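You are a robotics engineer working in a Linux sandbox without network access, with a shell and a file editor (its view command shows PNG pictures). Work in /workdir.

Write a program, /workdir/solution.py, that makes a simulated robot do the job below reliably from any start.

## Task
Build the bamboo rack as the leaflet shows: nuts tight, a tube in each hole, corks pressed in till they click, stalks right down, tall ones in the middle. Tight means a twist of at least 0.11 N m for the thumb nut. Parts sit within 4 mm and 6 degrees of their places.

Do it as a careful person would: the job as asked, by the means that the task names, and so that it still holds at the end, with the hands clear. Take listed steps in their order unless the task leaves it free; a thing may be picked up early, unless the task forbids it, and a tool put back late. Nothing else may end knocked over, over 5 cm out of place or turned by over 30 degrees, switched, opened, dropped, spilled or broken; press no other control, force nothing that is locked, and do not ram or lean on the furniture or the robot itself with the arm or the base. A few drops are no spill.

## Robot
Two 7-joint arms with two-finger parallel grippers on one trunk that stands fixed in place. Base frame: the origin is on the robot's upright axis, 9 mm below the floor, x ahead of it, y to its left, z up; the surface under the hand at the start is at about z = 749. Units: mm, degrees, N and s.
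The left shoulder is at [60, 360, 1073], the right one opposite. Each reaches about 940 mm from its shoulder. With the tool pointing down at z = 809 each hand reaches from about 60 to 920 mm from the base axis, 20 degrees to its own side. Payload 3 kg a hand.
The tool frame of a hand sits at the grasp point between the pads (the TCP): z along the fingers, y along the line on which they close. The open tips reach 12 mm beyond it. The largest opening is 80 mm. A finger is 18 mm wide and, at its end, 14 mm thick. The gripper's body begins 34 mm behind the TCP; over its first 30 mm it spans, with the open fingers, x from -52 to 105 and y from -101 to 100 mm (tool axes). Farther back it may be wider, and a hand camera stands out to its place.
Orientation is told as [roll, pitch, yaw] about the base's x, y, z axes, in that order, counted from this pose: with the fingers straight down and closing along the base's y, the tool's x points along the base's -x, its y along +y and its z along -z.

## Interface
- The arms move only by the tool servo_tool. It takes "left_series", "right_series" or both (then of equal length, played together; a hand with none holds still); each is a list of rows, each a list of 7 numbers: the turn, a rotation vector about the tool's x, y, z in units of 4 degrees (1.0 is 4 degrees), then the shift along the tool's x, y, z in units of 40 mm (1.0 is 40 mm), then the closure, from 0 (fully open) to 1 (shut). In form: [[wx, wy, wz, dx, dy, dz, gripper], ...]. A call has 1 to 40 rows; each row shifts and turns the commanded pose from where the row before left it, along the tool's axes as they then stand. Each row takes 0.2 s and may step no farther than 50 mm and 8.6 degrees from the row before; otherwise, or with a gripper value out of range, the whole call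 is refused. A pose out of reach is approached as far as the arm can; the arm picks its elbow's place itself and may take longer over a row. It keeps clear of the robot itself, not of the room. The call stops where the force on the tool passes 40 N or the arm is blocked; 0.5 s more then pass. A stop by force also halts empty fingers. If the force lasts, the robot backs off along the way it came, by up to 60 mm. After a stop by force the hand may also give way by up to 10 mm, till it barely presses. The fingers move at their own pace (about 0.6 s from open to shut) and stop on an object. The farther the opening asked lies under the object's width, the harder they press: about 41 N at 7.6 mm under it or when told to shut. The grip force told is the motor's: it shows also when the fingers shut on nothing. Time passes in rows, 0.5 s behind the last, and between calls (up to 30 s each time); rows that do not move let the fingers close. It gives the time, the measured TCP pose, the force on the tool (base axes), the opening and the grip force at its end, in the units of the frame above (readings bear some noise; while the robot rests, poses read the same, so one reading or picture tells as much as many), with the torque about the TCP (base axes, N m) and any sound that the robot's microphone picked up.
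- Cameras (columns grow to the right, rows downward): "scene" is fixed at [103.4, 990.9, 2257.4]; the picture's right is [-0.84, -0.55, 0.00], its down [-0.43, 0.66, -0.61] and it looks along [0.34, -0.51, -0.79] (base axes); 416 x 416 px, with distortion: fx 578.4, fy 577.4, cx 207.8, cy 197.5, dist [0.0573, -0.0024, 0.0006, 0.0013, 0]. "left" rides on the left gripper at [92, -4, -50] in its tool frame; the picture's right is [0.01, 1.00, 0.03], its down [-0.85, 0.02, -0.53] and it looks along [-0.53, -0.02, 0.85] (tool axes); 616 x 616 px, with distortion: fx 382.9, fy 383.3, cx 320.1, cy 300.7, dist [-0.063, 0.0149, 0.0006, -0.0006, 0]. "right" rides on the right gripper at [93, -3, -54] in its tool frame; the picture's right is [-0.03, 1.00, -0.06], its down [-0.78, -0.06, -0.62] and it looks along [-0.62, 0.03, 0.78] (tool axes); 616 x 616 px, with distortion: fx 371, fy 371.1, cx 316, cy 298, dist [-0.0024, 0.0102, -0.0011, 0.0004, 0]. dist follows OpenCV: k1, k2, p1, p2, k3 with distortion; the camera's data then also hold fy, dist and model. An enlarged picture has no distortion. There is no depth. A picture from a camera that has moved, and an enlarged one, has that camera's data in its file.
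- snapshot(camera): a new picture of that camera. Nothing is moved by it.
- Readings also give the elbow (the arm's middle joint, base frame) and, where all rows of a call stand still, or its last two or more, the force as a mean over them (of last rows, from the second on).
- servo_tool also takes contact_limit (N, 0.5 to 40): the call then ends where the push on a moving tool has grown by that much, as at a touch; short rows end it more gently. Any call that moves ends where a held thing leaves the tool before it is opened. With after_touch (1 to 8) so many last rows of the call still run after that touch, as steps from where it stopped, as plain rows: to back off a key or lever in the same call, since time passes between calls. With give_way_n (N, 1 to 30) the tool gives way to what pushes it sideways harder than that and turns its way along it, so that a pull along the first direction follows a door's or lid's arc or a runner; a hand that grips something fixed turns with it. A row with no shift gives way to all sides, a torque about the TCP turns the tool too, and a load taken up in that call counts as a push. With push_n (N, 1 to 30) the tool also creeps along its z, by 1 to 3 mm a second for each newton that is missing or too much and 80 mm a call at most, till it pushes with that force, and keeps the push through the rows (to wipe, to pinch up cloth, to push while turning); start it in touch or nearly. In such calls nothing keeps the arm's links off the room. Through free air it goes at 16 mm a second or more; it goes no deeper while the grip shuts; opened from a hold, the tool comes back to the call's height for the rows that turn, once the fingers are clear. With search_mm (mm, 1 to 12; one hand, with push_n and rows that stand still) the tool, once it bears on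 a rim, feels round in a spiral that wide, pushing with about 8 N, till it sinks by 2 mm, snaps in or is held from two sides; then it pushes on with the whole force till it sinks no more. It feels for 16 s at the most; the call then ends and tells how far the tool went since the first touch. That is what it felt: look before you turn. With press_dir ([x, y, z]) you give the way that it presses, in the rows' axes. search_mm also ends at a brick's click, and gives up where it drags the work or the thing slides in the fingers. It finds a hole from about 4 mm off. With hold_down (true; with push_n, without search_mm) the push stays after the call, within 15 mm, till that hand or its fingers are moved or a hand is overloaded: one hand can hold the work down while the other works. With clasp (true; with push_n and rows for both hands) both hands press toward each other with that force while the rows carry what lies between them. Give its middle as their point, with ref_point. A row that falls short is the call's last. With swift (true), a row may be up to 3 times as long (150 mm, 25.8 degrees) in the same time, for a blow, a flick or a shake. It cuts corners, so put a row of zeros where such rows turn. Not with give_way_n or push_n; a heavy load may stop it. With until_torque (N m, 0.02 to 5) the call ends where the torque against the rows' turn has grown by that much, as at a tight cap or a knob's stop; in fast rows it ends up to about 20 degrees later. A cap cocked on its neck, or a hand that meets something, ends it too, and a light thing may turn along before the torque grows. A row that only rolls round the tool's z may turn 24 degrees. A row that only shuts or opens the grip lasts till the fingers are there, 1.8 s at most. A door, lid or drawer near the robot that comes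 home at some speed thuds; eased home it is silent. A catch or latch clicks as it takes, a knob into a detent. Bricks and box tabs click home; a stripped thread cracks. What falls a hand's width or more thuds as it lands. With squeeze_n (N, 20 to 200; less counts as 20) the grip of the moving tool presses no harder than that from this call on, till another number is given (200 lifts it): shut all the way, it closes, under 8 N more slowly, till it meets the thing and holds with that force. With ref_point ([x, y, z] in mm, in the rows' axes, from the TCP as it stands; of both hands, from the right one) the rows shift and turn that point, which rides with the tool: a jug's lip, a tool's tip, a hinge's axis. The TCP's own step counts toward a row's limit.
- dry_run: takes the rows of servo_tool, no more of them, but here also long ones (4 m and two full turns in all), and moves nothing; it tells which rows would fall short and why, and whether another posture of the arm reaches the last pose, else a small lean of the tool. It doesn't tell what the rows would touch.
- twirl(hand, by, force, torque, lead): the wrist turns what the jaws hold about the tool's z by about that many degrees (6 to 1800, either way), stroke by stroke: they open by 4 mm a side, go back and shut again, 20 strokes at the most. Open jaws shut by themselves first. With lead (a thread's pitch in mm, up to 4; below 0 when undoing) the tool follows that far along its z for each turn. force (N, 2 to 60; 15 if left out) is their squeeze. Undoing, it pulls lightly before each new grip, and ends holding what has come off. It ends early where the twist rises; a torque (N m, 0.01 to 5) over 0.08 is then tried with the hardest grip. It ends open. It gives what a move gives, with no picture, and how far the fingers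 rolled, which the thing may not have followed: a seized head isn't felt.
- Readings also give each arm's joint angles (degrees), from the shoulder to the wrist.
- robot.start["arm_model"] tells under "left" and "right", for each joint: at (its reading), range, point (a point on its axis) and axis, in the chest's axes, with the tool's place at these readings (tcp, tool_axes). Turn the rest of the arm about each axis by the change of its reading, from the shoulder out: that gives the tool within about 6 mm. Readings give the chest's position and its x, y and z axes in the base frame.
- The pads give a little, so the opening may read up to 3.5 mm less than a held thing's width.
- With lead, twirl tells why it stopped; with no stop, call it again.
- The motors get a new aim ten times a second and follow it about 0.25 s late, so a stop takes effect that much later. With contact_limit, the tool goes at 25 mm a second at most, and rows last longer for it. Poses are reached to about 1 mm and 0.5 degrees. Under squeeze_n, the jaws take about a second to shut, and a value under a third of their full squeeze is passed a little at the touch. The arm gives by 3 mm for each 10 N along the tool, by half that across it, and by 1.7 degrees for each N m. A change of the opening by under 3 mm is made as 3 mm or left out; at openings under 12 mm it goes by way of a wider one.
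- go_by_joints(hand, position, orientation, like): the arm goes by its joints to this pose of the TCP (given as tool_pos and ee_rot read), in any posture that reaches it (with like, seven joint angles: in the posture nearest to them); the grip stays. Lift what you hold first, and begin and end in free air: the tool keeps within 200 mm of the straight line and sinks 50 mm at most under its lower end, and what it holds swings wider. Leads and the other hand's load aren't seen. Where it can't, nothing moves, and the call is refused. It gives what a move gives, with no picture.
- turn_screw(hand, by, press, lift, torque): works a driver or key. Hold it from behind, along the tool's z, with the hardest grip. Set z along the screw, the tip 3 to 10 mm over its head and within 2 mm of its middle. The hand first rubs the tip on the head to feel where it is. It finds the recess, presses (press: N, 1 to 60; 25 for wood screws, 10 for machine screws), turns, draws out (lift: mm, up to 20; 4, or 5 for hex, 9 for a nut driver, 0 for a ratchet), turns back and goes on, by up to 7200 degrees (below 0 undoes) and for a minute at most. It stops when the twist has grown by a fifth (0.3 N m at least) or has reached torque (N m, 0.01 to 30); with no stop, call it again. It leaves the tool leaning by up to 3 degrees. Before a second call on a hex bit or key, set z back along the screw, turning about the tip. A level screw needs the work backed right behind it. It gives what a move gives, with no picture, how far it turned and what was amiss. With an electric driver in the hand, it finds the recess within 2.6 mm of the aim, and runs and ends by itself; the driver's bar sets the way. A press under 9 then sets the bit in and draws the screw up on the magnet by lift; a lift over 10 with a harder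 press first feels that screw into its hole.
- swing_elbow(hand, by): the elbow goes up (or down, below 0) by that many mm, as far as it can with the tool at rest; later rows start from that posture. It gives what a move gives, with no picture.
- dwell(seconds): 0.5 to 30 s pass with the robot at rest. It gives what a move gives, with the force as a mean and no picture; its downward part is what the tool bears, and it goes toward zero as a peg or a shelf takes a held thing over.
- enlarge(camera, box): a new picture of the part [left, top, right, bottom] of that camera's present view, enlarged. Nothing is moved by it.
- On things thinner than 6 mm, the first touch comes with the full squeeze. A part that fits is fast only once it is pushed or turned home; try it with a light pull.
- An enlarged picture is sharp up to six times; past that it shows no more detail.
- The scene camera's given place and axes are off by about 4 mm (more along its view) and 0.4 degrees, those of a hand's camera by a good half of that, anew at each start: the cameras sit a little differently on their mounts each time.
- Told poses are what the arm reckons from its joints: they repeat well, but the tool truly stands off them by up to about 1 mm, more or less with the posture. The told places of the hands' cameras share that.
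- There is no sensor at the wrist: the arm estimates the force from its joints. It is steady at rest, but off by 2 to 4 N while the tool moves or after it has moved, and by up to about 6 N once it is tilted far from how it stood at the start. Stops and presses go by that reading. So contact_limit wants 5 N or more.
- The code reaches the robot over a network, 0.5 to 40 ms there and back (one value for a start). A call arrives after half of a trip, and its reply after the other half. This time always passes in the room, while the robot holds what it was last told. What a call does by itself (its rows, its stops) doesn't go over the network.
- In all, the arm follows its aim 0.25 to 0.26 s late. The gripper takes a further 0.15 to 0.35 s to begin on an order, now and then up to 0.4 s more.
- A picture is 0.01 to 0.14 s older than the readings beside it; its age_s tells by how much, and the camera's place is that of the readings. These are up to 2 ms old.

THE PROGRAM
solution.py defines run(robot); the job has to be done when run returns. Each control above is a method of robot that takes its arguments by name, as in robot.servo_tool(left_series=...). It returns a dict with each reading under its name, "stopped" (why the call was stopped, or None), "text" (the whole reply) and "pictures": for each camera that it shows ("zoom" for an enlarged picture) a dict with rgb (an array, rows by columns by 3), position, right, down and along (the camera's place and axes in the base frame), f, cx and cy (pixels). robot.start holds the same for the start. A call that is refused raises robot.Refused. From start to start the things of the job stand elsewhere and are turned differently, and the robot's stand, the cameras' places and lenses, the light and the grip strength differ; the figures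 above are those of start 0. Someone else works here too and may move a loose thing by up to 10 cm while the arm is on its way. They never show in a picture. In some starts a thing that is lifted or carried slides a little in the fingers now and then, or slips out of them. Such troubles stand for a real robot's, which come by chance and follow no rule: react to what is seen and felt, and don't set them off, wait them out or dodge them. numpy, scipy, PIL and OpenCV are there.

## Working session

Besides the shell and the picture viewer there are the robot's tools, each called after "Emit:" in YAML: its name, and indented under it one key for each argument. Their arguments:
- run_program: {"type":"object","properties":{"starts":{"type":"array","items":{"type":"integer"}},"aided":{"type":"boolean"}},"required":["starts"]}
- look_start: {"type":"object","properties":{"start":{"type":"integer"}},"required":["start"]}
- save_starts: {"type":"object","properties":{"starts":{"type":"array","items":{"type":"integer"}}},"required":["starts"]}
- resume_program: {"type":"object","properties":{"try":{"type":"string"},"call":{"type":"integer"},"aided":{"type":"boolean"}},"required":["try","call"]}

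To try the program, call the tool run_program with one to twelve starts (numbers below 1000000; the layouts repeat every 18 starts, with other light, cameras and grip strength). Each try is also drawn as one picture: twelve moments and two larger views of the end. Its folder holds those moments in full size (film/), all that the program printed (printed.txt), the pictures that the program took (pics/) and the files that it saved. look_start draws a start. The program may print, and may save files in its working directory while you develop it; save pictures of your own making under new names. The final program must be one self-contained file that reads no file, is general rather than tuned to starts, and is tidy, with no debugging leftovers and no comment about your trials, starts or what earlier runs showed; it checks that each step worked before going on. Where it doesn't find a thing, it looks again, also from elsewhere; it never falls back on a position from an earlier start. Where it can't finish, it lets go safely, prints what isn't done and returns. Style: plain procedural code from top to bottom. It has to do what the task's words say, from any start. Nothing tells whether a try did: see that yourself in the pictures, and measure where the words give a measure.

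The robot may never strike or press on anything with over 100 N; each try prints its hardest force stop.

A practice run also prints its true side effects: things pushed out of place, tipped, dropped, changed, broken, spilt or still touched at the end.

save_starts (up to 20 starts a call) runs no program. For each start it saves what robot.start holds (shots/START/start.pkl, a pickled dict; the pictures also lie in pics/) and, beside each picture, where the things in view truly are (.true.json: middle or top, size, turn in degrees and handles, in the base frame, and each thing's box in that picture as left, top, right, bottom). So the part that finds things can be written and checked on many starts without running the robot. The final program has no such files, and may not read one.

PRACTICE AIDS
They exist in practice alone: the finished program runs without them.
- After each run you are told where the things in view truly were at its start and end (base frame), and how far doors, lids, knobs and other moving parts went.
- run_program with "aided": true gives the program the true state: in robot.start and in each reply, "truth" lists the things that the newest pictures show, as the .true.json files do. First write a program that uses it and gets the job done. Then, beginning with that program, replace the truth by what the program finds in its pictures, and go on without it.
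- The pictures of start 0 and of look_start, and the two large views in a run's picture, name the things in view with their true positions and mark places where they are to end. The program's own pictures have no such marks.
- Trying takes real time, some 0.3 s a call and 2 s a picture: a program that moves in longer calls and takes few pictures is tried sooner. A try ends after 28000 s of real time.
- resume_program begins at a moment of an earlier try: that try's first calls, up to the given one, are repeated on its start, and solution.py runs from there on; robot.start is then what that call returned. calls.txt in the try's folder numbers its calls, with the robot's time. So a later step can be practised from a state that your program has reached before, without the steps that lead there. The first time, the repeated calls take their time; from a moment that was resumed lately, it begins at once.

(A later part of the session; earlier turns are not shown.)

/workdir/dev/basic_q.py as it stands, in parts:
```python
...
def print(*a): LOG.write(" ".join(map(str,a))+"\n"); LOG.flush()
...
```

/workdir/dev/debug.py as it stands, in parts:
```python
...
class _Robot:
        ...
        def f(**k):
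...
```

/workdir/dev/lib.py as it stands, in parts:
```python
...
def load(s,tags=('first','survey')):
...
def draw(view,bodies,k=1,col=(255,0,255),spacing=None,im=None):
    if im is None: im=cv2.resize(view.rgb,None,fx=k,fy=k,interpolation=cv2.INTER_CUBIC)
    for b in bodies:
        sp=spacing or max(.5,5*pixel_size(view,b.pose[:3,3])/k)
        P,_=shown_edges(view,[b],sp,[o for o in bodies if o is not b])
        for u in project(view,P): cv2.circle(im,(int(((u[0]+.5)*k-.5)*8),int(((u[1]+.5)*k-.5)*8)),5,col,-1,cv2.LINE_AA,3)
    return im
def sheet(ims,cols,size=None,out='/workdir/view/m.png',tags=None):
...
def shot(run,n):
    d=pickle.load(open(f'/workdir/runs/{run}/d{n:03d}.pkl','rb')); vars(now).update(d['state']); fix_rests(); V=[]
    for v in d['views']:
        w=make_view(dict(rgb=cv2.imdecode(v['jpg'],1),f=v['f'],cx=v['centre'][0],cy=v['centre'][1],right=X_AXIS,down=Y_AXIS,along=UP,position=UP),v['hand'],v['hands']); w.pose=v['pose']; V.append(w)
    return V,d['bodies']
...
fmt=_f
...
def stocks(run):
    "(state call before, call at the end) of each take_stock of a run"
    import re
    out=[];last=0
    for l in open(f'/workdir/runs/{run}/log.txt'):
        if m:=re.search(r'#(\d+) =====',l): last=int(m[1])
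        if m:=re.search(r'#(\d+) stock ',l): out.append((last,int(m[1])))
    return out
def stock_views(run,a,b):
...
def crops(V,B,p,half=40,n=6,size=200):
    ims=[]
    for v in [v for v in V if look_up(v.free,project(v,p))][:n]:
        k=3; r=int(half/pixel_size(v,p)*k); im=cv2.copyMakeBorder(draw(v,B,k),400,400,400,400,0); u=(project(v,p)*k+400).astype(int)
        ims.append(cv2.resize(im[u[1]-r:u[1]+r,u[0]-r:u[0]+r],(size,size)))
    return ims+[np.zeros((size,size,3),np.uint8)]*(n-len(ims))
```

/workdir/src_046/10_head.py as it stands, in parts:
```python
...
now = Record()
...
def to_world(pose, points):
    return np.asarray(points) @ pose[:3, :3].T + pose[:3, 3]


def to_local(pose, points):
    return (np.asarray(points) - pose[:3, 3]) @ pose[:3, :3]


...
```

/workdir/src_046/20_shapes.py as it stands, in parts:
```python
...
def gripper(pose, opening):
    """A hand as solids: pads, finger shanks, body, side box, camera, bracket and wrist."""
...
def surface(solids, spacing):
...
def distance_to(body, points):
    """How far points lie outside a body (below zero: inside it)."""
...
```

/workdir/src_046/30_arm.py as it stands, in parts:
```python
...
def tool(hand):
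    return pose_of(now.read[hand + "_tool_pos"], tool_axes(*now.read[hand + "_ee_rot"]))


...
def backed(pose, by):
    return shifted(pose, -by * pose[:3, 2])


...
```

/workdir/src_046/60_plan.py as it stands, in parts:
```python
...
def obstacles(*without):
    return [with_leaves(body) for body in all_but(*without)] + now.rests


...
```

Emit:
run_program:
  starts: [97,108,109,110,111,112,113,114,116,117]
  aided: true

```text
start 97: the program ran to its end; ended at 2990 s after 1509 calls; force stops 0; side effects: none; picture: runs/046_start97/film.png
truly, at the start (base frame, mm): rack base middle [630.0, 61.0, 789.0], turned 83.0 degrees; brass sleeve middle [783.0, 240.0, 767.0], turned -77.0 degrees; brass sleeve middle [602.0, 253.0, 775.0], turned 22.0 degrees; tube rail middle [610.0, 360.0, 765.0], turned -70.0 degrees; glass tube middle [750.0, 522.0, 792.0], turned 111.0 degrees; glass tube middle [698.0, 431.0, 800.0], turned -30.0 degrees; glass tube middle [763.0, 398.0, 800.0], turned 48.0 degrees; glass tube middle [776.0, 304.0, 800.0], turned 140.0 degrees; short bamboo stalk middle [803.0, -217.0, 841.0], turned 119.0 degrees; tall bamboo stalk middle [825.0, -164.0, 858.0], turned 38.0 degrees; tall bamboo stalk middle [920.0, -343.0, 754.0], turned 156.0 degrees; short bamboo stalk middle [843.0, -248.0, 841.0], turned 166.0 degrees; thumb nut middle [602.0, -159.0, 752.0], turned -88.0 degrees; thumb nut middle [644.0, -314.0, 757.0], turned -179.0 degrees; cork middle [687.0, -140.0, 761.0], turned -88.0 degrees; cork middle [756.0, -191.0, 761.0], turned -25.0 degrees
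truly, at the end (base frame, mm): rack base middle [633.0, 33.0, 789.0], turned 103.0 degrees; brass sleeve middle [659.0, -80.0, 789.0], turned -94.0 degrees; brass sleeve middle [608.0, 147.0, 789.0], turned 21.0 degrees; tube rail middle [633.0, 33.0, 819.0], turned -77.0 degrees; glass tube middle [627.0, 58.0, 804.0], turned 73.0 degrees; glass tube middle [650.0, -44.0, 804.0], turned -127.0 degrees; glass tube middle [617.0, 109.0, 804.0], turned 6.0 degrees; glass tube middle [639.0, 8.0, 804.0], turned 119.0 degrees; short bamboo stalk middle [803.0, -216.0, 841.0], turned 119.0 degrees; tall bamboo stalk middle [824.0, -163.0, 858.0], turned 38.0 degrees; tall bamboo stalk middle [920.0, -343.0, 754.0], turned 156.0 degrees; short bamboo stalk middle [843.0, -248.0, 841.0], turned 166.0 degrees; thumb nut middle [659.0, -81.0, 836.0], turned 74.0 degrees; thumb nut middle [607.0, 147.0, 836.0], turned -139.0 degrees; cork middle [639.0, 8.0, 856.0], turned -8.0 degrees; cork middle [1057.0, -94.0, 753.0], turned -144.0 degrees
Trying again: the sleeve slipped out
Trying again: the sleeve slipped out
Trying again: the rail slipped out
Trying again: the nut slipped out
Trying again: the nut would not line up
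Trying again: the tube slipped out
Trying again: the tube slipped out
Trying again: the cork would not go in
Trying again: the cork slipped out
Trying again: no cork can be taken
Trying again: a place is out of reach
Trying again: a place is out of reach
Trying again: a place is out of reach
Trying again: a place is out of reach
Trying again: a place is out of reach
Trying again: a place is out of reach
Trying again: a place is out of reach
Trying again: a place is out of reach
Trying again: a place is out of reach
Trying again: a place is out of reach
Trying again: a place is out of reach
Trying again: a place is out of reach
Trying again: a place is out of reach
Trying again: a place is out of reach
Trying again: a place is out of reach
Not done: 1 x cork not in its place; 2 x short stalk not in its place; 2 x tall stalk not in its place

start 108: the program ran to its end; ended at 1145 s after 653 calls; force stops 0; side effects: none; picture: runs/046_start108/film.png
truly, at the start (base frame, mm): rack base middle [686.0, 72.0, 795.0], turned -23.0 degrees; brass sleeve middle [567.0, 346.0, 774.0], turned 100.0 degrees; brass sleeve middle [654.0, 416.0, 782.0], turned 37.0 degrees; tube rail middle [719.0, 314.0, 771.0], turned 80.0 degrees; glass tube middle [783.0, 453.0, 806.0], turned 14.0 degrees; glass tube middle [862.0, 408.0, 806.0], turned -32.0 degrees; glass tube middle [846.0, 302.0, 806.0], turned 81.0 degrees; glass tube middle [759.0, 270.0, 806.0], turned 90.0 degrees; short bamboo stalk middle [793.0, -134.0, 764.0], turned -43.0 degrees; tall bamboo stalk middle [653.0, -131.0, 764.0], turned 40.0 degrees; tall bamboo stalk middle [792.0, -384.0, 764.0], turned 69.0 degrees; short bamboo stalk middle [796.0, -275.0, 847.0], turned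 99.0 degrees; thumb nut middle [618.0, -114.0, 756.0], turned -15.0 degrees; thumb nut middle [645.0, -285.0, 763.0], turned -169.0 degrees; cork middle [698.0, -149.0, 767.0], turned -20.0 degrees; cork middle [669.0, -249.0, 767.0], turned 90.0 degrees
truly, at the end (base frame, mm): rack base middle [654.0, 40.0, 795.0], turned -62.0 degrees; brass sleeve middle [601.0, 142.0, 796.0], turned 82.0 degrees; brass sleeve middle [708.0, -62.0, 796.0], turned -7.0 degrees; tube rail middle [655.0, 40.0, 825.0], turned -62.0 degrees; glass tube middle [783.0, 453.0, 806.0], turned 14.0 degrees; glass tube middle [862.0, 408.0, 806.0], turned -32.0 degrees; glass tube middle [846.0, 302.0, 806.0], turned 81.0 degrees; glass tube middle [759.0, 270.0, 806.0], turned 90.0 degrees; short bamboo stalk middle [801.0, -130.0, 764.0], turned -43.0 degrees; tall bamboo stalk middle [656.0, -129.0, 764.0], turned 43.0 degrees; tall bamboo stalk middle [793.0, -381.0, 764.0], turned 68.0 degrees; short bamboo stalk middle [803.0, -274.0, 847.0], turned 98.0 degrees; thumb nut middle [618.0, -114.0, 756.0], turned -15.0 degrees; thumb nut middle [600.0, 142.0, 841.0], turned -151.0 degrees; cork middle [709.0, -145.0, 767.0], turned -22.0 degrees; cork middle [677.0, -244.0, 767.0], turned 89.0 degrees
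Trying again: the sleeve slipped out
Trying again: the nut slipped out
Trying again: something is in the way of the nut
Trying again: something is in the way of the nut
Trying again: something is in the way of the nut
Trying again: something is in the way of the nut
Trying again: something is in the way of the nut
Trying again: something is in the way of the nut
Trying again: something is in the way of the nut
Trying again: something is in the way of the nut
Trying again: something is in the way of the nut
Not done: 1 x nut not in its place; 4 x tube not in its place; 4 x cork not in its place; 2 x short stalk not in its place; 2 x tall stalk not in its place

start 109: the program ran to its end; ended at 1460 s after 710 calls; force stops 0; side effects: none; picture: runs/046_start109/film.png
truly, at the start (base frame, mm): rack base middle [726.0, 21.0, 794.0], turned -18.0 degrees; brass sleeve middle [731.0, 336.0, 781.0], turned -82.0 degrees; brass sleeve middle [606.0, 292.0, 781.0], turned -79.0 degrees; tube rail middle [687.0, 350.0, 770.0], turned -96.0 degrees; glass tube middle [761.0, 460.0, 805.0], turned 20.0 degrees; glass tube middle [754.0, 410.0, 805.0], turned 3.0 degrees; glass tube middle [852.0, 337.0, 797.0], turned -73.0 degrees; glass tube middle [741.0, 298.0, 805.0], turned 40.0 degrees; short bamboo stalk middle [801.0, -131.0, 760.0], turned 81.0 degrees; tall bamboo stalk middle [781.0, -248.0, 862.0], turned 90.0 degrees; tall bamboo stalk middle [832.0, -377.0, 763.0], turned -41.0 degrees; short bamboo stalk middle [792.0, -325.0, 846.0], turned 165.0 degrees; thumb nut middle [616.0, -136.0, 762.0], turned 158.0 degrees; thumb nut middle [609.0, -279.0, 762.0], turned -38.0 degrees; cork middle [683.0, -140.0, 766.0], turned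 47.0 degrees; cork middle [695.0, -235.0, 766.0], turned 130.0 degrees
truly, at the end (base frame, mm): 
Trying again: the nut slipped out
Trying again: no nut can be taken
Trying again: no nut can be taken
Trying again: no nut can be taken
Trying again: no nut can be taken
Trying again: no nut can be taken
Trying again: no nut can be taken
Trying again: no nut can be taken
Trying again: no nut can be taken
Trying again: no nut can be taken
Not done: 1 x nut not in its place; 4 x tube not in its place; 4 x cork not in its place; 2 x short stalk not in its place; 2 x tall stalk not in its place

start 110: the program ran to its end; ended at 2476 s after 1189 calls; force stops 0; side effects: none; picture: runs/046_start110/film.png
truly, at the start (base frame, mm): rack base middle [732.0, -4.0, 789.0], turned -134.0 degrees; brass sleeve middle [694.0, 196.0, 775.0], turned 107.0 degrees; brass sleeve middle [786.0, 385.0, 775.0], turned -28.0 degrees; tube rail middle [812.0, 273.0, 765.0], turned -105.0 degrees; glass tube middle [931.0, 437.0, 756.0], turned 166.0 degrees; glass tube middle [961.0, 319.0, 800.0], turned 46.0 degrees; glass tube middle [890.0, 221.0, 800.0], turned -30.0 degrees; glass tube middle [837.0, 159.0, 800.0], turned 106.0 degrees; short bamboo stalk middle [768.0, -240.0, 841.0], turned -109.0 degrees; tall bamboo stalk middle [672.0, -221.0, 757.0], turned 39.0 degrees; tall bamboo stalk middle [711.0, -463.0, 758.0], turned -161.0 degrees; short bamboo stalk middle [744.0, -408.0, 841.0], turned -13.0 degrees; thumb nut middle [594.0, -285.0, 757.0], turned 38.0 degrees; thumb nut middle [534.0, -331.0, 749.0], turned -17.0 degrees; cork middle [727.0, -257.0, 761.0], turned 168.0 degrees; cork middle [661.0, -274.0, 761.0], turned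 68.0 degrees
truly, at the end (base frame, mm): rack base middle [658.0, 10.0, 789.0], turned -73.0 degrees; brass sleeve middle [691.0, -101.0, 789.0], turned -166.0 degrees; brass sleeve middle [624.0, 120.0, 789.0], turned -42.0 degrees; tube rail middle [658.0, 10.0, 818.0], turned 107.0 degrees; glass tube middle [931.0, 437.0, 756.0], turned 166.0 degrees; glass tube middle [961.0, 319.0, 800.0], turned 46.0 degrees; glass tube middle [890.0, 221.0, 800.0], turned -30.0 degrees; glass tube middle [837.0, 159.0, 800.0], turned 106.0 degrees; short bamboo stalk middle [768.0, -240.0, 840.0], turned -109.0 degrees; tall bamboo stalk middle [672.0, -221.0, 757.0], turned 39.0 degrees; tall bamboo stalk middle [711.0, -463.0, 758.0], turned -161.0 degrees; short bamboo stalk middle [744.0, -409.0, 840.0], turned -13.0 degrees; thumb nut middle [624.0, 121.0, 835.0], turned 63.0 degrees; thumb nut middle [539.0, -315.0, 752.0], turned -102.0 degrees; cork middle [727.0, -257.0, 761.0], turned 168.0 degrees; cork middle [661.0, -274.0, 761.0], turned 68.0 degrees
Trying again: the sleeve slipped out
Trying again: the nut slipped out
Trying again: a place is out of reach
Trying again: no nut can be taken
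Trying again: a place is out of reach
Trying again: a place is out of reach
Trying again: a place is out of reach
Trying again: a place is out of reach
Trying again: a place is out of reach
Trying again: a place is out of reach
Trying again: a place is out of reach
Trying again: a place is out of reach
Trying again: a place is out of reach
Trying again: a place is out of reach
Trying again: a place is out of reach
Trying again: a place is out of reach
Trying again: a place is out of reach
Trying again: a place is out of reach
Trying again: a place is out of reach
Trying again: a place is out of reach
Trying again: a place is out of reach
Not done: 1 x nut not in its place; 4 x tube not in its place; 4 x cork not in its place; 2 x short stalk not in its place; 2 x tall stalk not in its place

start 111: the program ran to its end; ended at 1706 s after 924 calls; force stops 0; side effects: none; picture: runs/046_start111/film.png
truly, at the start (base frame, mm): rack base middle [650.0, 34.0, 791.0], turned 57.0 degrees; brass sleeve middle [864.0, 223.0, 771.0], turned -62.0 degrees; brass sleeve middle [816.0, 333.0, 779.0], turned -172.0 degrees; tube rail middle [685.0, 382.0, 769.0], turned 91.0 degrees; glass tube middle [754.0, 498.0, 802.0], turned 140.0 degrees; glass tube middle [831.0, 425.0, 795.0], turned 128.0 degrees; glass tube middle [818.0, 369.0, 802.0], turned -151.0 degrees; glass tube middle [779.0, 233.0, 795.0], turned -76.0 degrees; short bamboo stalk middle [783.0, -115.0, 840.0], turned -135.0 degrees; tall bamboo stalk middle [818.0, -241.0, 856.0], turned -165.0 degrees; tall bamboo stalk middle [819.0, -361.0, 763.0], turned -104.0 degrees; short bamboo stalk middle [780.0, -200.0, 840.0], turned -1.0 degrees; thumb nut middle [584.0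, -123.0, 754.0], turned -97.0 degrees; thumb nut middle [610.0, -237.0, 762.0], turned 56.0 degrees; cork middle [663.0, -140.0, 765.0], turned 168.0 degrees; cork middle [711.0, -176.0, 765.0], turned -152.0 degrees
truly, at the end (base frame, mm): rack base middle [623.0, 34.0, 791.0], turned 96.0 degrees; brass sleeve middle [611.0, 142.0, 792.0], turned 148.0 degrees; brass sleeve middle [634.0, -74.0, 792.0], turned -65.0 degrees; tube rail middle [623.0, 34.0, 819.0], turned 96.0 degrees; glass tube middle [616.0, 107.0, 806.0], turned 89.0 degrees; glass tube middle [631.0, -37.0, 806.0], turned 116.0 degrees; glass tube middle [626.0, 10.0, 806.0], turned 157.0 degrees; glass tube middle [620.0, 58.0, 806.0], turned -111.0 degrees; short bamboo stalk middle [631.0, -38.0, 849.0], turned 17.0 degrees; tall bamboo stalk middle [620.0, 57.0, 864.0], turned -115.0 degrees; tall bamboo stalk middle [626.0, 10.0, 864.0], turned 71.0 degrees; short bamboo stalk middle [617.0, 106.0, 849.0], turned -51.0 degrees; thumb nut middle [634.0, -74.0, 836.0], turned -158.0 degrees; thumb nut middle [611.0, 143.0, 836.0], turned 86.0 degrees; cork middle [626.0, 10.0, 854.0], turned 162.0 degrees; cork middle [620.0, 58.0, 854.0], turned -108.0 degrees
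Trying again: the sleeve slipped out
Trying again: the rail slipped out
Trying again: the tube slipped out
Trying again: the cork slipped out
Trying again: the cork would not go in
Trying again: the cork would not go in
Trying again: the cork would not go in
Trying again: the short stalk slipped out
Trying again: the tall stalk slipped out
Trying again: the short stalk slipped out
The rack is built.

start 112: the program ran to its end; ended at 1459 s after 812 calls; force stops 0; side effects: none; picture: runs/046_start112/film.png
truly, at the start (base frame, mm): rack base middle [701.0, 97.0, 776.0], turned 151.0 degrees; brass sleeve middle [570.0, 253.0, 756.0], turned -124.0 degrees; brass sleeve middle [736.0, 347.0, 763.0], turned -30.0 degrees; tube rail middle [701.0, 414.0, 753.0], turned 84.0 degrees; glass tube middle [791.0, 575.0, 745.0], turned 1.0 degrees; glass tube middle [860.0, 429.0, 779.0], turned -23.0 degrees; glass tube middle [783.0, 370.0, 787.0], turned -161.0 degrees; glass tube middle [817.0, 206.0, 745.0], turned 0.0 degrees; short bamboo stalk middle [826.0, -69.0, 746.0], turned 119.0 degrees; tall bamboo stalk middle [786.0, -143.0, 750.0], turned -123.0 degrees; tall bamboo stalk middle [843.0, -298.0, 746.0], turned -30.0 degrees; short bamboo stalk middle [748.0, -186.0, 750.0], turned 65.0 degrees; thumb nut middle [580.0, -77.0, 738.0], turned 169.0 degrees; thumb nut middle [627.0, -209.0, 746.0], turned -129.0 degrees; cork middle [656.0, -72.0, 742.0], turned 12.0 degrees; cork middle [703.0, -184.0, 749.0], turned -92.0 degrees
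truly, at the end (base frame, mm): rack base middle [658.0, 67.0, 776.0], turned 121.0 degrees; brass sleeve middle [600.0, 161.0, 776.0], turned -133.0 degrees; brass sleeve middle [716.0, -28.0, 776.0], turned -68.0 degrees; tube rail middle [659.0, 66.0, 804.0], turned -59.0 degrees; glass tube middle [671.0, 45.0, 790.0], turned 15.0 degrees; glass tube middle [646.0, 88.0, 790.0], turned -42.0 degrees; glass tube middle [620.0, 130.0, 790.0], turned 179.0 degrees; glass tube middle [147.0, -166.0, 59.0], turned -52.0 degrees; short bamboo stalk middle [826.0, -69.0, 746.0], turned 119.0 degrees; tall bamboo stalk middle [786.0, -143.0, 750.0], turned -123.0 degrees; tall bamboo stalk middle [843.0, -298.0, 746.0], turned -30.0 degrees; short bamboo stalk middle [748.0, -186.0, 750.0], turned 65.0 degrees; thumb nut middle [600.0, 161.0, 821.0], turned -172.0 degrees; thumb nut middle [715.0, -28.0, 821.0], turned -135.0 degrees; cork middle [656.0, -72.0, 742.0], turned 12.0 degrees; cork middle [703.0, -184.0, 749.0], turned -92.0 degrees
Trying again: the sleeve slipped out
Trying again: the rail slipped out
Trying again: the nut slipped out
Trying again: the nut slipped out
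Trying again: the tube slipped out
Trying again: no tube can be taken
Trying again: no tube can be taken
Trying again: no tube can be taken
Trying again: no tube can be taken
Trying again: no tube can be taken
Trying again: no tube can be taken
Trying again: no tube can be taken
Trying again: no tube can be taken
Not done: 1 x tube not in its place; 4 x cork not in its place; 2 x short stalk not in its place; 2 x tall stalk not in its place

start 113: the program ran to its end; ended at 1908 s after 980 calls; force stops 0; side effects: none; picture: runs/046_start113/film.png
truly, at the start (base frame, mm): rack base middle [743.0, 208.0, 781.0], turned -62.0 degrees; brass sleeve middle [708.0, 503.0, 768.0], turned 7.0 degrees; brass sleeve middle [540.0, 405.0, 768.0], turned 169.0 degrees; tube rail middle [650.0, 494.0, 759.0], turned -92.0 degrees; glass tube middle [859.0, 593.0, 750.0], turned 87.0 degrees; glass tube middle [735.0, 519.0, 792.0], turned 61.0 degrees; glass tube middle [819.0, 537.0, 784.0], turned 44.0 degrees; glass tube middle [831.0, 475.0, 784.0], turned 1.0 degrees; short bamboo stalk middle [846.0, -54.0, 752.0], turned -151.0 degrees; tall bamboo stalk middle [831.0, -127.0, 846.0], turned 31.0 degrees; tall bamboo stalk middle [828.0, -243.0, 846.0], turned 62.0 degrees; short bamboo stalk middle [811.0, -195.0, 830.0], turned -112.0 degrees; thumb nut middle [685.0, -35.0, 751.0], turned -138.0 degrees; thumb nut middle [675.0, -181.0, 751.0], turned 30.0 degrees; cork middle [775.0, -50.0, 755.0], turned 95.0 degrees; cork middle [772.0, -102.0, 755.0], turned 60.0 degrees
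truly, at the end (base frame, mm): rack base middle [715.0, 223.0, 781.0], turned -62.0 degrees; brass sleeve middle [766.0, 127.0, 781.0], turned -148.0 degrees; brass sleeve middle [665.0, 320.0, 781.0], turned 159.0 degrees; tube rail middle [715.0, 223.0, 809.0], turned -62.0 degrees; glass tube middle [859.0, 593.0, 750.0], turned 87.0 degrees; glass tube middle [735.0, 519.0, 792.0], turned 61.0 degrees; glass tube middle [819.0, 537.0, 784.0], turned 44.0 degrees; glass tube middle [831.0, 475.0, 784.0], turned 1.0 degrees; short bamboo stalk middle [849.0, -52.0, 752.0], turned -152.0 degrees; tall bamboo stalk middle [831.0, -127.0, 846.0], turned 31.0 degrees; tall bamboo stalk middle [827.0, -242.0, 846.0], turned 62.0 degrees; short bamboo stalk middle [811.0, -195.0, 830.0], turned -112.0 degrees; thumb nut middle [665.0, 320.0, 825.0], turned 69.0 degrees; cork middle [775.0, -50.0, 755.0], turned 95.0 degrees; cork middle [772.0, -102.0, 755.0], turned 60.0 degrees; cork middle [767.0, -196.0, 755.0], turned 19.0 degrees
Trying again: the nut slipped out
Trying again: no nut can be taken
Trying again: no nut can be taken
Trying again: no nut can be taken
Trying again: no nut can be taken
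Trying again: no nut can be taken
Trying again: no nut can be taken
Trying again: no nut can be taken
Trying again: no nut can be taken
Trying again: no nut can be taken
Not done: 1 x nut not in its place; 4 x tube not in its place; 4 x cork not in its place; 2 x short stalk not in its place; 2 x tall stalk not in its place

start 114: the program ran to its end; ended at 1499 s after 802 calls; force stops 0; side effects: none; picture: runs/046_start114/film.png
truly, at the start (base frame, mm): rack base middle [717.0, -61.0, 778.0], turned 21.0 degrees; brass sleeve middle [600.0, 93.0, 756.0], turned 40.0 degrees; brass sleeve middle [587.0, 225.0, 764.0], turned 32.0 degrees; tube rail middle [701.0, 250.0, 754.0], turned -96.0 degrees; glass tube middle [868.0, 381.0, 781.0], turned -170.0 degrees; glass tube middle [794.0, 271.0, 789.0], turned -88.0 degrees; glass tube middle [833.0, 210.0, 789.0], turned 162.0 degrees; glass tube middle [877.0, 99.0, 781.0], turned -38.0 degrees; short bamboo stalk middle [791.0, -226.0, 746.0], turned 160.0 degrees; tall bamboo stalk middle [772.0, -367.0, 847.0], turned 121.0 degrees; tall bamboo stalk middle [831.0, -502.0, 742.0], turned 94.0 degrees; short bamboo stalk middle [809.0, -313.0, 830.0], turned 71.0 degrees; thumb nut middle [623.0, -278.0, 746.0], turned -119.0 degrees; thumb nut middle [593.0, -348.0, 746.0], turned 128.0 degrees; cork middle [739.0, -227.0, 750.0], turned 42.0 degrees; cork middle [687.0, -312.0, 750.0], turned 155.0 degrees
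truly, at the end (base frame, mm): rack base middle [656.0, -46.0, 778.0], turned 81.0 degrees; brass sleeve middle [675.0, 68.0, 778.0], turned 39.0 degrees; brass sleeve middle [638.0, -162.0, 778.0], turned -3.0 degrees; tube rail middle [657.0, -46.0, 807.0], turned -99.0 degrees; glass tube middle [653.0, -71.0, 793.0], turned 128.0 degrees; glass tube middle [668.0, 31.0, 793.0], turned -134.0 degrees; glass tube middle [660.0, -21.0, 793.0], turned 121.0 degrees; glass tube middle [644.0, -122.0, 793.0], turned -35.0 degrees; short bamboo stalk middle [644.0, -121.0, 839.0], turned 28.0 degrees; tall bamboo stalk middle [661.0, -21.0, 856.0], turned 151.0 degrees; tall bamboo stalk middle [654.0, -71.0, 856.0], turned 101.0 degrees; short bamboo stalk middle [668.0, 31.0, 839.0], turned -109.0 degrees; thumb nut middle [638.0, -161.0, 824.0], turned -160.0 degrees; thumb nut middle [675.0, 68.0, 824.0], turned 157.0 degrees; cork middle [653.0, -71.0, 844.0], turned 56.0 degrees; cork middle [660.0, -21.0, 844.0], turned -172.0 degrees
Trying again: the sleeve slipped out
Trying again: the nut slipped out
Trying again: no nut can be taken
Trying again: the tube slipped out
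Trying again: the cork would not go in
Trying again: the cork would not go in
Trying again: the short stalk slipped out
The rack is built.

start 116: the program ran to its end; ended at 2142 s after 1069 calls; force stops 0; side effects: none; picture: runs/046_start116/film.png
truly, at the start (base frame, mm): rack base middle [717.0, 173.0, 780.0], turned -156.0 degrees; brass sleeve middle [571.0, 407.0, 767.0], turned 74.0 degrees; brass sleeve middle [541.0, 345.0, 759.0], turned -15.0 degrees; tube rail middle [674.0, 438.0, 756.0], turned -80.0 degrees; glass tube middle [780.0, 564.0, 791.0], turned 130.0 degrees; glass tube middle [717.0, 475.0, 791.0], turned -65.0 degrees; glass tube middle [813.0, 445.0, 791.0], turned 108.0 degrees; glass tube middle [831.0, 362.0, 791.0], turned 11.0 degrees; short bamboo stalk middle [797.0, -37.0, 750.0], turned -52.0 degrees; tall bamboo stalk middle [780.0, -163.0, 753.0], turned -87.0 degrees; tall bamboo stalk middle [811.0, -188.0, 847.0], turned -9.0 degrees; short bamboo stalk middle [817.0, -235.0, 830.0], turned 77.0 degrees; thumb nut middle [600.0, -100.0, 741.0], turned -60.0 degrees; thumb nut middle [660.0, -254.0, 749.0], turned 9.0 degrees; cork middle [705.0, -26.0, 745.0], turned -142.0 degrees; cork middle [731.0, -123.0, 753.0], turned -22.0 degrees
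truly, at the end (base frame, mm): rack base middle [703.0, 186.0, 780.0], turned -137.0 degrees; brass sleeve middle [621.0, 109.0, 780.0], turned 47.0 degrees; brass sleeve middle [786.0, 263.0, 780.0], turned -13.0 degrees; tube rail middle [703.0, 186.0, 809.0], turned 43.0 degrees; glass tube middle [720.0, 203.0, 795.0], turned 116.0 degrees; glass tube middle [758.0, 238.0, 795.0], turned -74.0 degrees; glass tube middle [686.0, 168.0, 795.0], turned 96.0 degrees; glass tube middle [648.0, 134.0, 795.0], turned 12.0 degrees; short bamboo stalk middle [794.0, -34.0, 750.0], turned -51.0 degrees; tall bamboo stalk middle [780.0, -163.0, 753.0], turned -87.0 degrees; tall bamboo stalk middle [580.0, -26.0, 745.0], turned -7.0 degrees; short bamboo stalk middle [817.0, -235.0, 830.0], turned 77.0 degrees; thumb nut middle [786.0, 264.0, 826.0], turned 115.0 degrees; thumb nut middle [621.0, 109.0, 826.0], turned 40.0 degrees; cork middle [758.0, 238.0, 845.0], turned -122.0 degrees; cork middle [726.0, 89.0, 748.0], turned -123.0 degrees
Trying again: the nut slipped out
Trying again: the cork slipped out
Trying again: the jaws missed the cork
Trying again: no cork can be taken
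Trying again: a place is out of reach
Trying again: a place is out of reach
Trying again: a place is out of reach
Trying again: no cork can be taken
Trying again: no cork can be taken
Trying again: a place is out of reach
Trying again: no cork can be taken
Trying again: no cork can be taken
Trying again: no cork can be taken
Trying again: no cork can be taken
Trying again: a place is out of reach
Not done: 1 x cork not in its place; 2 x short stalk not in its place; 2 x tall stalk not in its place

start 117: the program ran to its end; ended at 910 s after 484 calls; force stops 0; side effects: none; picture: runs/046_start117/film.png
truly, at the start (base frame, mm): rack base middle [713.0, -29.0, 794.0], turned 161.0 degrees; brass sleeve middle [856.0, 253.0, 781.0], turned 119.0 degrees; brass sleeve middle [647.0, 355.0, 781.0], turned 14.0 degrees; tube rail middle [734.0, 328.0, 771.0], turned -89.0 degrees; glass tube middle [859.0, 430.0, 805.0], turned -131.0 degrees; glass tube middle [855.0, 348.0, 805.0], turned -34.0 degrees; glass tube middle [793.0, 322.0, 805.0], turned -164.0 degrees; glass tube middle [867.0, 216.0, 805.0], turned -62.0 degrees; short bamboo stalk middle [781.0, -250.0, 845.0], turned 116.0 degrees; tall bamboo stalk middle [755.0, -288.0, 768.0], turned -162.0 degrees; tall bamboo stalk middle [820.0, -429.0, 764.0], turned 82.0 degrees; short bamboo stalk middle [803.0, -344.0, 845.0], turned 56.0 degrees; thumb nut middle [623.0, -316.0, 763.0], turned -85.0 degrees; thumb nut middle [565.0, -376.0, 755.0], turned -14.0 degrees; cork middle [659.0, -249.0, 767.0], turned 1.0 degrees; cork middle [649.0, -354.0, 767.0], turned 162.0 degrees
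truly, at the end (base frame, mm): rack base middle [652.0, 0.0, 794.0], turned 100.0 degrees; brass sleeve middle [672.0, -112.0, 795.0], turned 9.0 degrees; brass sleeve middle [632.0, 111.0, 795.0], turned -4.0 degrees; tube rail middle [652.0, 0.0, 823.0], turned -80.0 degrees; glass tube middle [665.0, -75.0, 809.0], turned -174.0 degrees; glass tube middle [657.0, -25.0, 809.0], turned -74.0 degrees; glass tube middle [648.0, 24.0, 809.0], turned 165.0 degrees; glass tube middle [638.0, 73.0, 809.0], turned -93.0 degrees; short bamboo stalk middle [666.0, -75.0, 853.0], turned 146.0 degrees; tall bamboo stalk middle [648.0, 24.0, 870.0], turned 110.0 degrees; tall bamboo stalk middle [657.0, -25.0, 870.0], turned 114.0 degrees; short bamboo stalk middle [638.0, 72.0, 853.0], turned -31.0 degrees; thumb nut middle [672.0, -111.0, 839.0], turned -49.0 degrees; thumb nut middle [631.0, 111.0, 839.0], turned 16.0 degrees; cork middle [657.0, -25.0, 859.0], turned 40.0 degrees; cork middle [638.0, 73.0, 859.0], turned -152.0 degrees
Trying again: the cork would not go in
The rack is built.
```

```bash
cd /workdir/runs; grep -n "SETBACK\|SABOT\|plan nut\|closer\|touched" 046_start108/log.txt | head -14 | cut -c1-250; n=$(grep -n "touched" 046_start108/log.txt | head -1 | cut -d: -f1); sed -n "$((n-6)),$((n+3))p" 046_start108/log.txt | cut -c1-220; cat > ../dev/tr.py <<'EOF'
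import pickle,glob,sys
run,name=sys.argv[1:3]; last=None
for n in sorted(int(f.split('state')[-1][:-4]) for f in glob.glob(f'/workdir/runs/{run}/state*.pkl')):
    s=pickle.load(open(f'/workdir/runs/{run}/state{n}.pkl','rb')); T=s['read'].get('truth'); T=T['things'] if isinstance(T,dict) else T
    o=[[int(x) for x in t['centre']] for t in T if name in t['name']]
    if o!=last: print(n,o)
    last=o
EOF
for s in 109 113 110; do echo == $s; python3 ../dev/tr.py 046_start$s nut | tail -4;  grep "SABOT\|closer nut" 046_start$s/log.txt | cut -c1-220 | head -8; done
```

```text
90: 308   171 #86 SABOTAGE sleeve 0 17 <[654.4 415.5 804.3] z[0 0 1] x9>
94: 310   174 #89 SETBACK the sleeve slipped out
190: 470   318 #173 plan nut right lean 0 [0 0 14.5] pick <[645.5 -284.9 770.4] z[0 0 -1] x-160> 34.8 6.81 put <[600.8 142.7 847.5] z[0 0 -1] x-140> 34.8 7.82 True
201: 487   338 #182 SABOTAGE nut 0 15 <[646.8 -284.1 803.8] z[0 0 1] x19>
205: 490   342 #185 SETBACK the nut slipped out
241: 552   396 #223 plan nut right lean 0 [0 0 14.5] pick <[645.3 -284.6 770.3] z[0 0 -1] x-160> 34.8 7.48 put <[600.9 142.8 847.9] z[0 0 -1] x-140> 34.8 8.26 True
271: 598   436 #242 plan nut right lean 45 [9.71 0 17.2] pick <[611.1 -119.5 765.4] z[0.54 0.45 -0.71] x40> 34.8 16.6 put <[715.3 -68.7 850.4] z[-0.45 0.54 -0.71] x130> 34.8 8.25 True
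278: 610   450 #247 touched 8.44
279: 610   450 #247 SETBACK something is in the way of the nut
316: 684   516 #289 plan nut left lean 45 [9.71 0 17.2] pick <[611.3 -119.4 765.3] z[0.54 0.45 -0.71] x40> 25.8 18.2 put <[711.5 -52.7 850.7] z[-0.24 -0.66 -0.71] x-110> 34.8 9.67 True
323: 697   530 #294 touched 8.3
324: 697   530 #294 SETBACK something is in the way of the nut
358: 761   592 #334 plan nut left lean 45 [9.71 0 17.2] pick <[611.2 -119.5 765.3] z[0.54 0.45 -0.71] x40> 34.8 16.9 put <[711.4 -52.5 850.8] z[-0.24 -0.66 -0.71] x-110> 34.8 9.49 True
365: 775   607 #339 touched 7.85
       446 #243 . servo r 27 [] -> [582.4 -145.4 829.9] e[1.1 -0.9 0.6] F[-0.5 1.9 2.4] w34.3 
       447 #244 . servo r 4 [] -> [581.1 -144.1 804.5] e[-0.2 0.4 0.2] F[-0.6 1 1.8] w34.3 
 606   447 #245 sighted nut 0.77 [-0.25 1.01 -0.05 0 0 -0]
 606   447 #245 pic 22 pick
       448 #246 . servo r 2 [] -> [592.1 -133.6 789.4] e[0.2 0.8 -0.7] F[-0.7 0.4 1.1] w34.3 
       450 #247 . servo r 10 [[contact_limit 8]] -> [606.4 -122.1 771.5] e[-4.5 -3.6 6.2] F[-0.9 1 2.6] w34.3 stopped in row 8 (right hand): CONTACT
 610   450 #247 touched 8.44
 610   450 #247 SETBACK something is in the way of the nut
 610   450 #247 ===== [[nut 112.5 77.5]]
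       454 #248 . servo l 15 [] -> [381.5 520.5 1150.6] e[1.5 0.5 0.6] F[2.3 0.4 -1] w80.1 
== 109
491 []
548 [[603, 148, 841], [581, -98, 754]]
593 [[603, 148, 841], [619, -84, 754]]
656 []
 474   278 #139 SABOTAGE nut 9 15 <[655.8 -45.9 857.7] z[0 0 1] x26>
 844   534 #264 closer nut <[657.5 -57.2 761.3] z[0 0 -1] x180> 0.82 [[<[658.1 -56.9 745] z[0 0 1] x0> 0.7]]
 996   661 #323 closer nut <[627.3 -56.5 760.6] z[0 0 -1] x180> 0.78 [[<[627.4 -56.2 745.9] z[0 0 1] x0> 0.68]]
1161   777 #382 closer nut <[600.8 -34.5 761.3] z[0 0 -1] x180> 0.8 [[<[601.7 -34.1 745.5] z[0 0 1] x0> 0.78]]
1563  1003 #486 closer nut <[590.6 -35.5 761] z[0 0 -1] x180> 0.81 [[<[591.4 -35.2 745.3] z[0 0 1] x0> 0.72]]
1693  1116 #543 closer nut <[586.3 -63.8 761] z[0 0 -1] x180> 0.78 [[<[587.4 -63.1 745.2] z[0 0 1] x0> 0.69]]
1940  1334 #651 closer nut <[619.6 -84.2 761] z[0 0 -1] x180> 0.79 [[<[620.1 -83.6 745] z[0 0 1] x0> 0.72]]
2103  1454 #708 closer nut <[602 -53 761] z[0 0 -1] x180> 0.76 [[<[602.9 -52.4 745.3] z[0 0 1] x0> 0.73]]
== 113
0 [[685, -35, 751], [675, -181, 751]]
137 [[171, -26, 54], [675, -181, 751]]
254 [[171, -26, 54], [665, 320, 825]]
 419   258 #134 SABOTAGE nut 7 13 <[709.1 130.4 844.3] z[0.01 0 1] x-16>
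 662   386 #197 closer nut <[1077.5 -440.4 749.5] z[0.79 0.58 -0.2] x-142> 0.46 []
 685   407 #209 closer nut <[642.7 -236.8 747] z[-0.98 0.02 -0.21] x0> 0.39 []
 708   430 #223 closer nut <[702.4 241.3 770.1] z[-0.32 -0.92 -0.24] x75> 0.39 []
 732   450 #235 closer nut <[745.8 157.5 769.4] z[-0.47 -0.86 -0.18] x60> 0.35 []
1074   601 #308 closer nut <[1067.9 -407.4 748.4] z[0.96 0.29 0.02] x18> 0.51 []
1103   620 #320 closer nut <[633.1 -215.7 745.1] z[1 -0.04 -0.01] x178> 0.44 []
1134   644 #334 closer nut <[723.9 199.4 770] z[-0.37 -0.91 -0.2] x74> 0.38 []
== 110
0 [[594, -285, 757], [534, -331, 749]]
206 [[594, -285, 757], [539, -315, 752]]
366 [[624, 121, 835], [539, -315, 752]]
 306   137 #66 SABOTAGE sleeve 2 4 <[661.7 156.5 823.6] z[0 0 1] x-15>
 668   406 #203 SABOTAGE nut 2 16 <[534.6 -331 839.9] z[0 0 1] x-10>
1242   620 #305 closer nut <[620.9 -60 769.9] z[0.95 0.29 0.1] x18> 0.46 []
1272   644 #319 closer nut <[600.7 5.94 773.9] z[0.95 0.31 0.11] x18> 0.45 []
1300   670 #333 closer nut <[630.5 -152.1 755.1] z[-0.94 -0.32 -0.1] x19> 0.45 []
1323   689 #345 closer nut <[610.1 -26.3 768.6] z[0.94 0.33 0.08] x19> 0.44 []
2113  1025 #508 closer nut <[717.9 377 751.8] z[0.96 -0.26 0.07] x-17> 0.44 []
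2134  1045 #520 closer nut <[608.8 34.2 769.3] z[-0.96 -0.27 -0.11] x18> 0.44 []
```

```bash
cd /workdir/dev; python3 tr.py 046_start116 cork | tail -4; grep "SABOT\|closer cork\|plan cork\|drag" ../runs/046_start116/log.txt | tail -n +5| cut -c1-220 | head -14; cat > t19.py <<'EOF'
exec(open('lib.py').read())
ims=[]
a,b=stocks('046_start110')[1]; V=stock_views('046_start110',a,b); ims+=crops(V,[],np.array([539,-315,752.]),35,5,240)
a,b=stocks('046_start116')[-1]; V=stock_views('046_start116',a,b); ims+=crops(V,[],np.array([726,89,748.]),50,5,240)
V,B=shot('046_start108',22)
sheet(ims,5); m=cv2.imread('/workdir/view/m.png'); cv2.imwrite('/workdir/view/m.png',np.hstack([m,cv2.resize(draw(V[0],B+[b for b in obstacles() if b.kind!='nut'],2)[::-1,::-1,::-1][:800,200:1000],(480,480),interpolation=cv2.INTER_AREA)]))
EOF
python3 t19.py
```

```text
0 [[705, -26, 745], [731, -123, 753]]
321 [[758, 238, 845], [731, -123, 753]]
334 [[758, 238, 845], [732, 98, 748]]
528 [[758, 238, 845], [726, 89, 748]]
1161   708 #386 closer cork <[740 91.5 747.8] z[-0.79 0.61 -0.01] x-38> 0.62 [[<[739.8 91.4 748.7] z[-0.78 0.62 0.01] x140> 0.64]]
1168   708 #386 plan cork right lean 30 [1.6 0 24.3] pick <[779.5 -309.2 759.2] z[-0.25 0.43 -0.87] x120> 42.9 9.58 put <[719.9 202.3 860.9] z[0.47 0.17 -0.87] x19> 42.9 11 True
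1290   788 #427 plan cork right lean -15 [-0.83 0 23.4] pick <[715.7 -204.1 766.1] z[0.13 -0.22 -0.97] x120> 42.9 9.9 put <[685.3 168.3 859.9] z[0.2 0.17 -0.97] x-140> 42.9 8.53 True
1430   921 #489 plan cork right lean 45 [9.71 0 24.2] pick <[768.6 -221.5 767.1] z[0.45 0.54 -0.71] x49> 42.9 14.5 put <[686.7 159 860.7] z[-0.12 0.7 -0.71] x99> 42.9 10.3 True
1524   979 #523 drag right <[732.7 93.9 777.4] z[-0.13 0.75 -0.64] x99> [-7.81 -44.3 0]
1764  1106 #582 closer cork <[590.3 32.1 758.5] z[-1 0.05 -0.03] x-1> 0.38 []
2090  1219 #637 closer cork <[948.4 808.1 748.5] z[0.85 -0.52 0.04] x-35> 0.38 []
2110  1239 #649 closer cork <[589.6 12.2 759.4] z[-1 0.09 -0.04] x-2> 0.36 []
2611  1457 #751 closer cork <[1051.3 -456.1 746.1] z[-0.97 -0.26 0.05] x-162> 0.34 []
3780  1939 #976 closer cork <[590 52.2 760.1] z[-1 0.06 -0.04] x-1> 0.33 []
```

View /workdir/view/m.png

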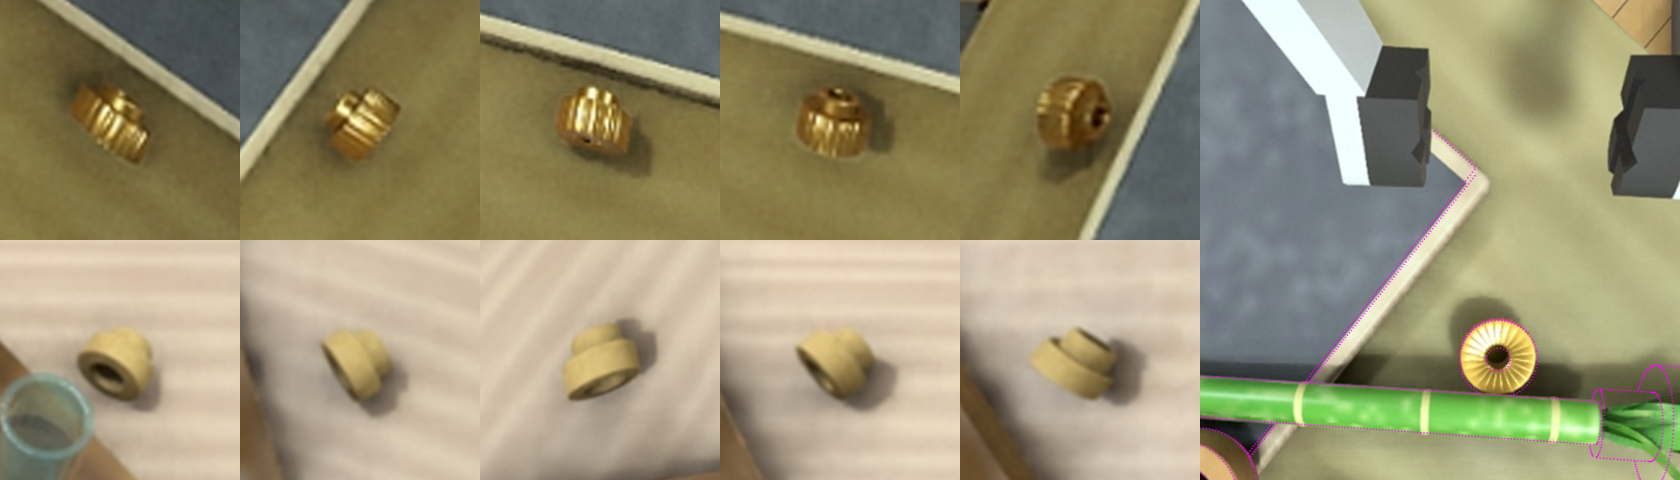

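```bash
cd /workdir/dev; cat > t19.py <<'EOF'
exec(open('lib.py').read())
V,B=shot('046_start108',22)
g=backed(tool('right'),-55+8.4); print(fmt(g),now.table,now.scale)
mat=[b for b in now.scenery if b.kind=='mat'][1]; print(mat.solids)
for s in gripper(g,34).solids:
    P=to_world(g,surface([s],3)); d=distance_to(mat,P); k=d.argmin(); print(s,'low',round(P[:,2].min()-now.table,1),'mat',d[k].round(1),to_local(mat.pose,P[k]),to_local(g,P[k]), [(b.kind,distance_to(b,P).min().round(1)) for b in obstacles() if distance_to(b,P).min()<15])
a,b=stocks('046_start108')[1]; V=stock_views('046_start108',a,b)
c=to_world(mat.pose,[[-123*now.scale,-128.5*now.scale,5],[123*now.scale,-128.5*now.scale,5]]); print(c)
sheet(crops(V,[mat],c[0],30,6,260)+crops(V,[mat],c[1],30,6,260),6)
EOF
python3 t19.py
```

```text
<[606.4 -123.1 771.4] z[0.54 0.45 -0.71] x40> 748.6687127280095 1.0251510224768843
[(False, np.float64(0.0), np.float64(0.0), np.float64(126.09357576465676), np.float64(131.73190638827964), np.float64(0.0), np.float64(7.79114777082432))]
(False, 0, -23.7, 8.8, 6.7, -5.6, 12.0) low 8.0 mat 36.9 [-160.46 -128.66   21.31] [ -8.8 -17.   -5.6] [('tall stalk', np.float64(7.5)), ('nut', np.float64(8.6))]
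(False, 0, 23.7, 8.8, 6.7, -5.6, 12.0) low 8.1 mat 4.1 [-130.    -90.25    8.94] [-8.8 30.4 12. ] [('mat', np.float64(4.1)), ('tall stalk', np.float64(11.3)), ('nut', np.float64(8.1))]
(False, 0, -28.0, 9.5, 8, -14, -5.6) low 20.0 mat 38.2 [-160.2  -134.02   24.78] [ -9.5 -20.  -11.2] []
(False, 0, 28.0, 9.5, 8, -14, -5.6) low 20.1 mat 13.1 [-126.33 -103.62   20.92] [-9.5  25.33 -5.6 ] [('mat', np.float64(13.1))]
(False, 0, -33.5, 10.5, 8.5, -34, -14) low 25.2 mat 41.5 [-162.59 -139.17   26.05] [-10.5 -25.  -14. ] []
(False, 0, 33.5, 10.5, 8.5, -34, -14) low 25.4 mat 18.4 [-122.62 -109.13   26.18] [-10.5  25.  -14. ] []
(False, 0, 0, 21, 103, -130, -34) low 31.8 mat 25.2 [-116.55 -131.52   32.95] [-21.    16.42 -34.  ] []
(False, -40, 0, 13, 17, -86, -43) low 15.9 mat 23.3 [-102.31 -149.46   22.9 ] [-44.33  17.   -43.  ] []
(False, 93, 0, 24, 22, -90, -42) low 101.1 mat 96.6 [-147.21  -81.72  102.06] [ 69.  22. -42.] []
(False, 52, 0, 30, 17, -104, -68) low 86.5 mat 79.6 [-126.92 -131.12   87.35] [ 22.    8.5 -68. ] []
(True, 0, 0, 46, 46, -305, -95) low 57.8 mat 67.8 [ -73.93 -165.4    66.62] [-34.69  30.21 -95.  ] []
(False, 0, 62, 30, 30, -162, -120) low 86.9 mat 80.4 [ -15.99 -139.73   87.82] [ -30.   92. -120.] []
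[[ 586.34 -151.09  752.85]
 [ 599.22 -402.94  752.85]]
```

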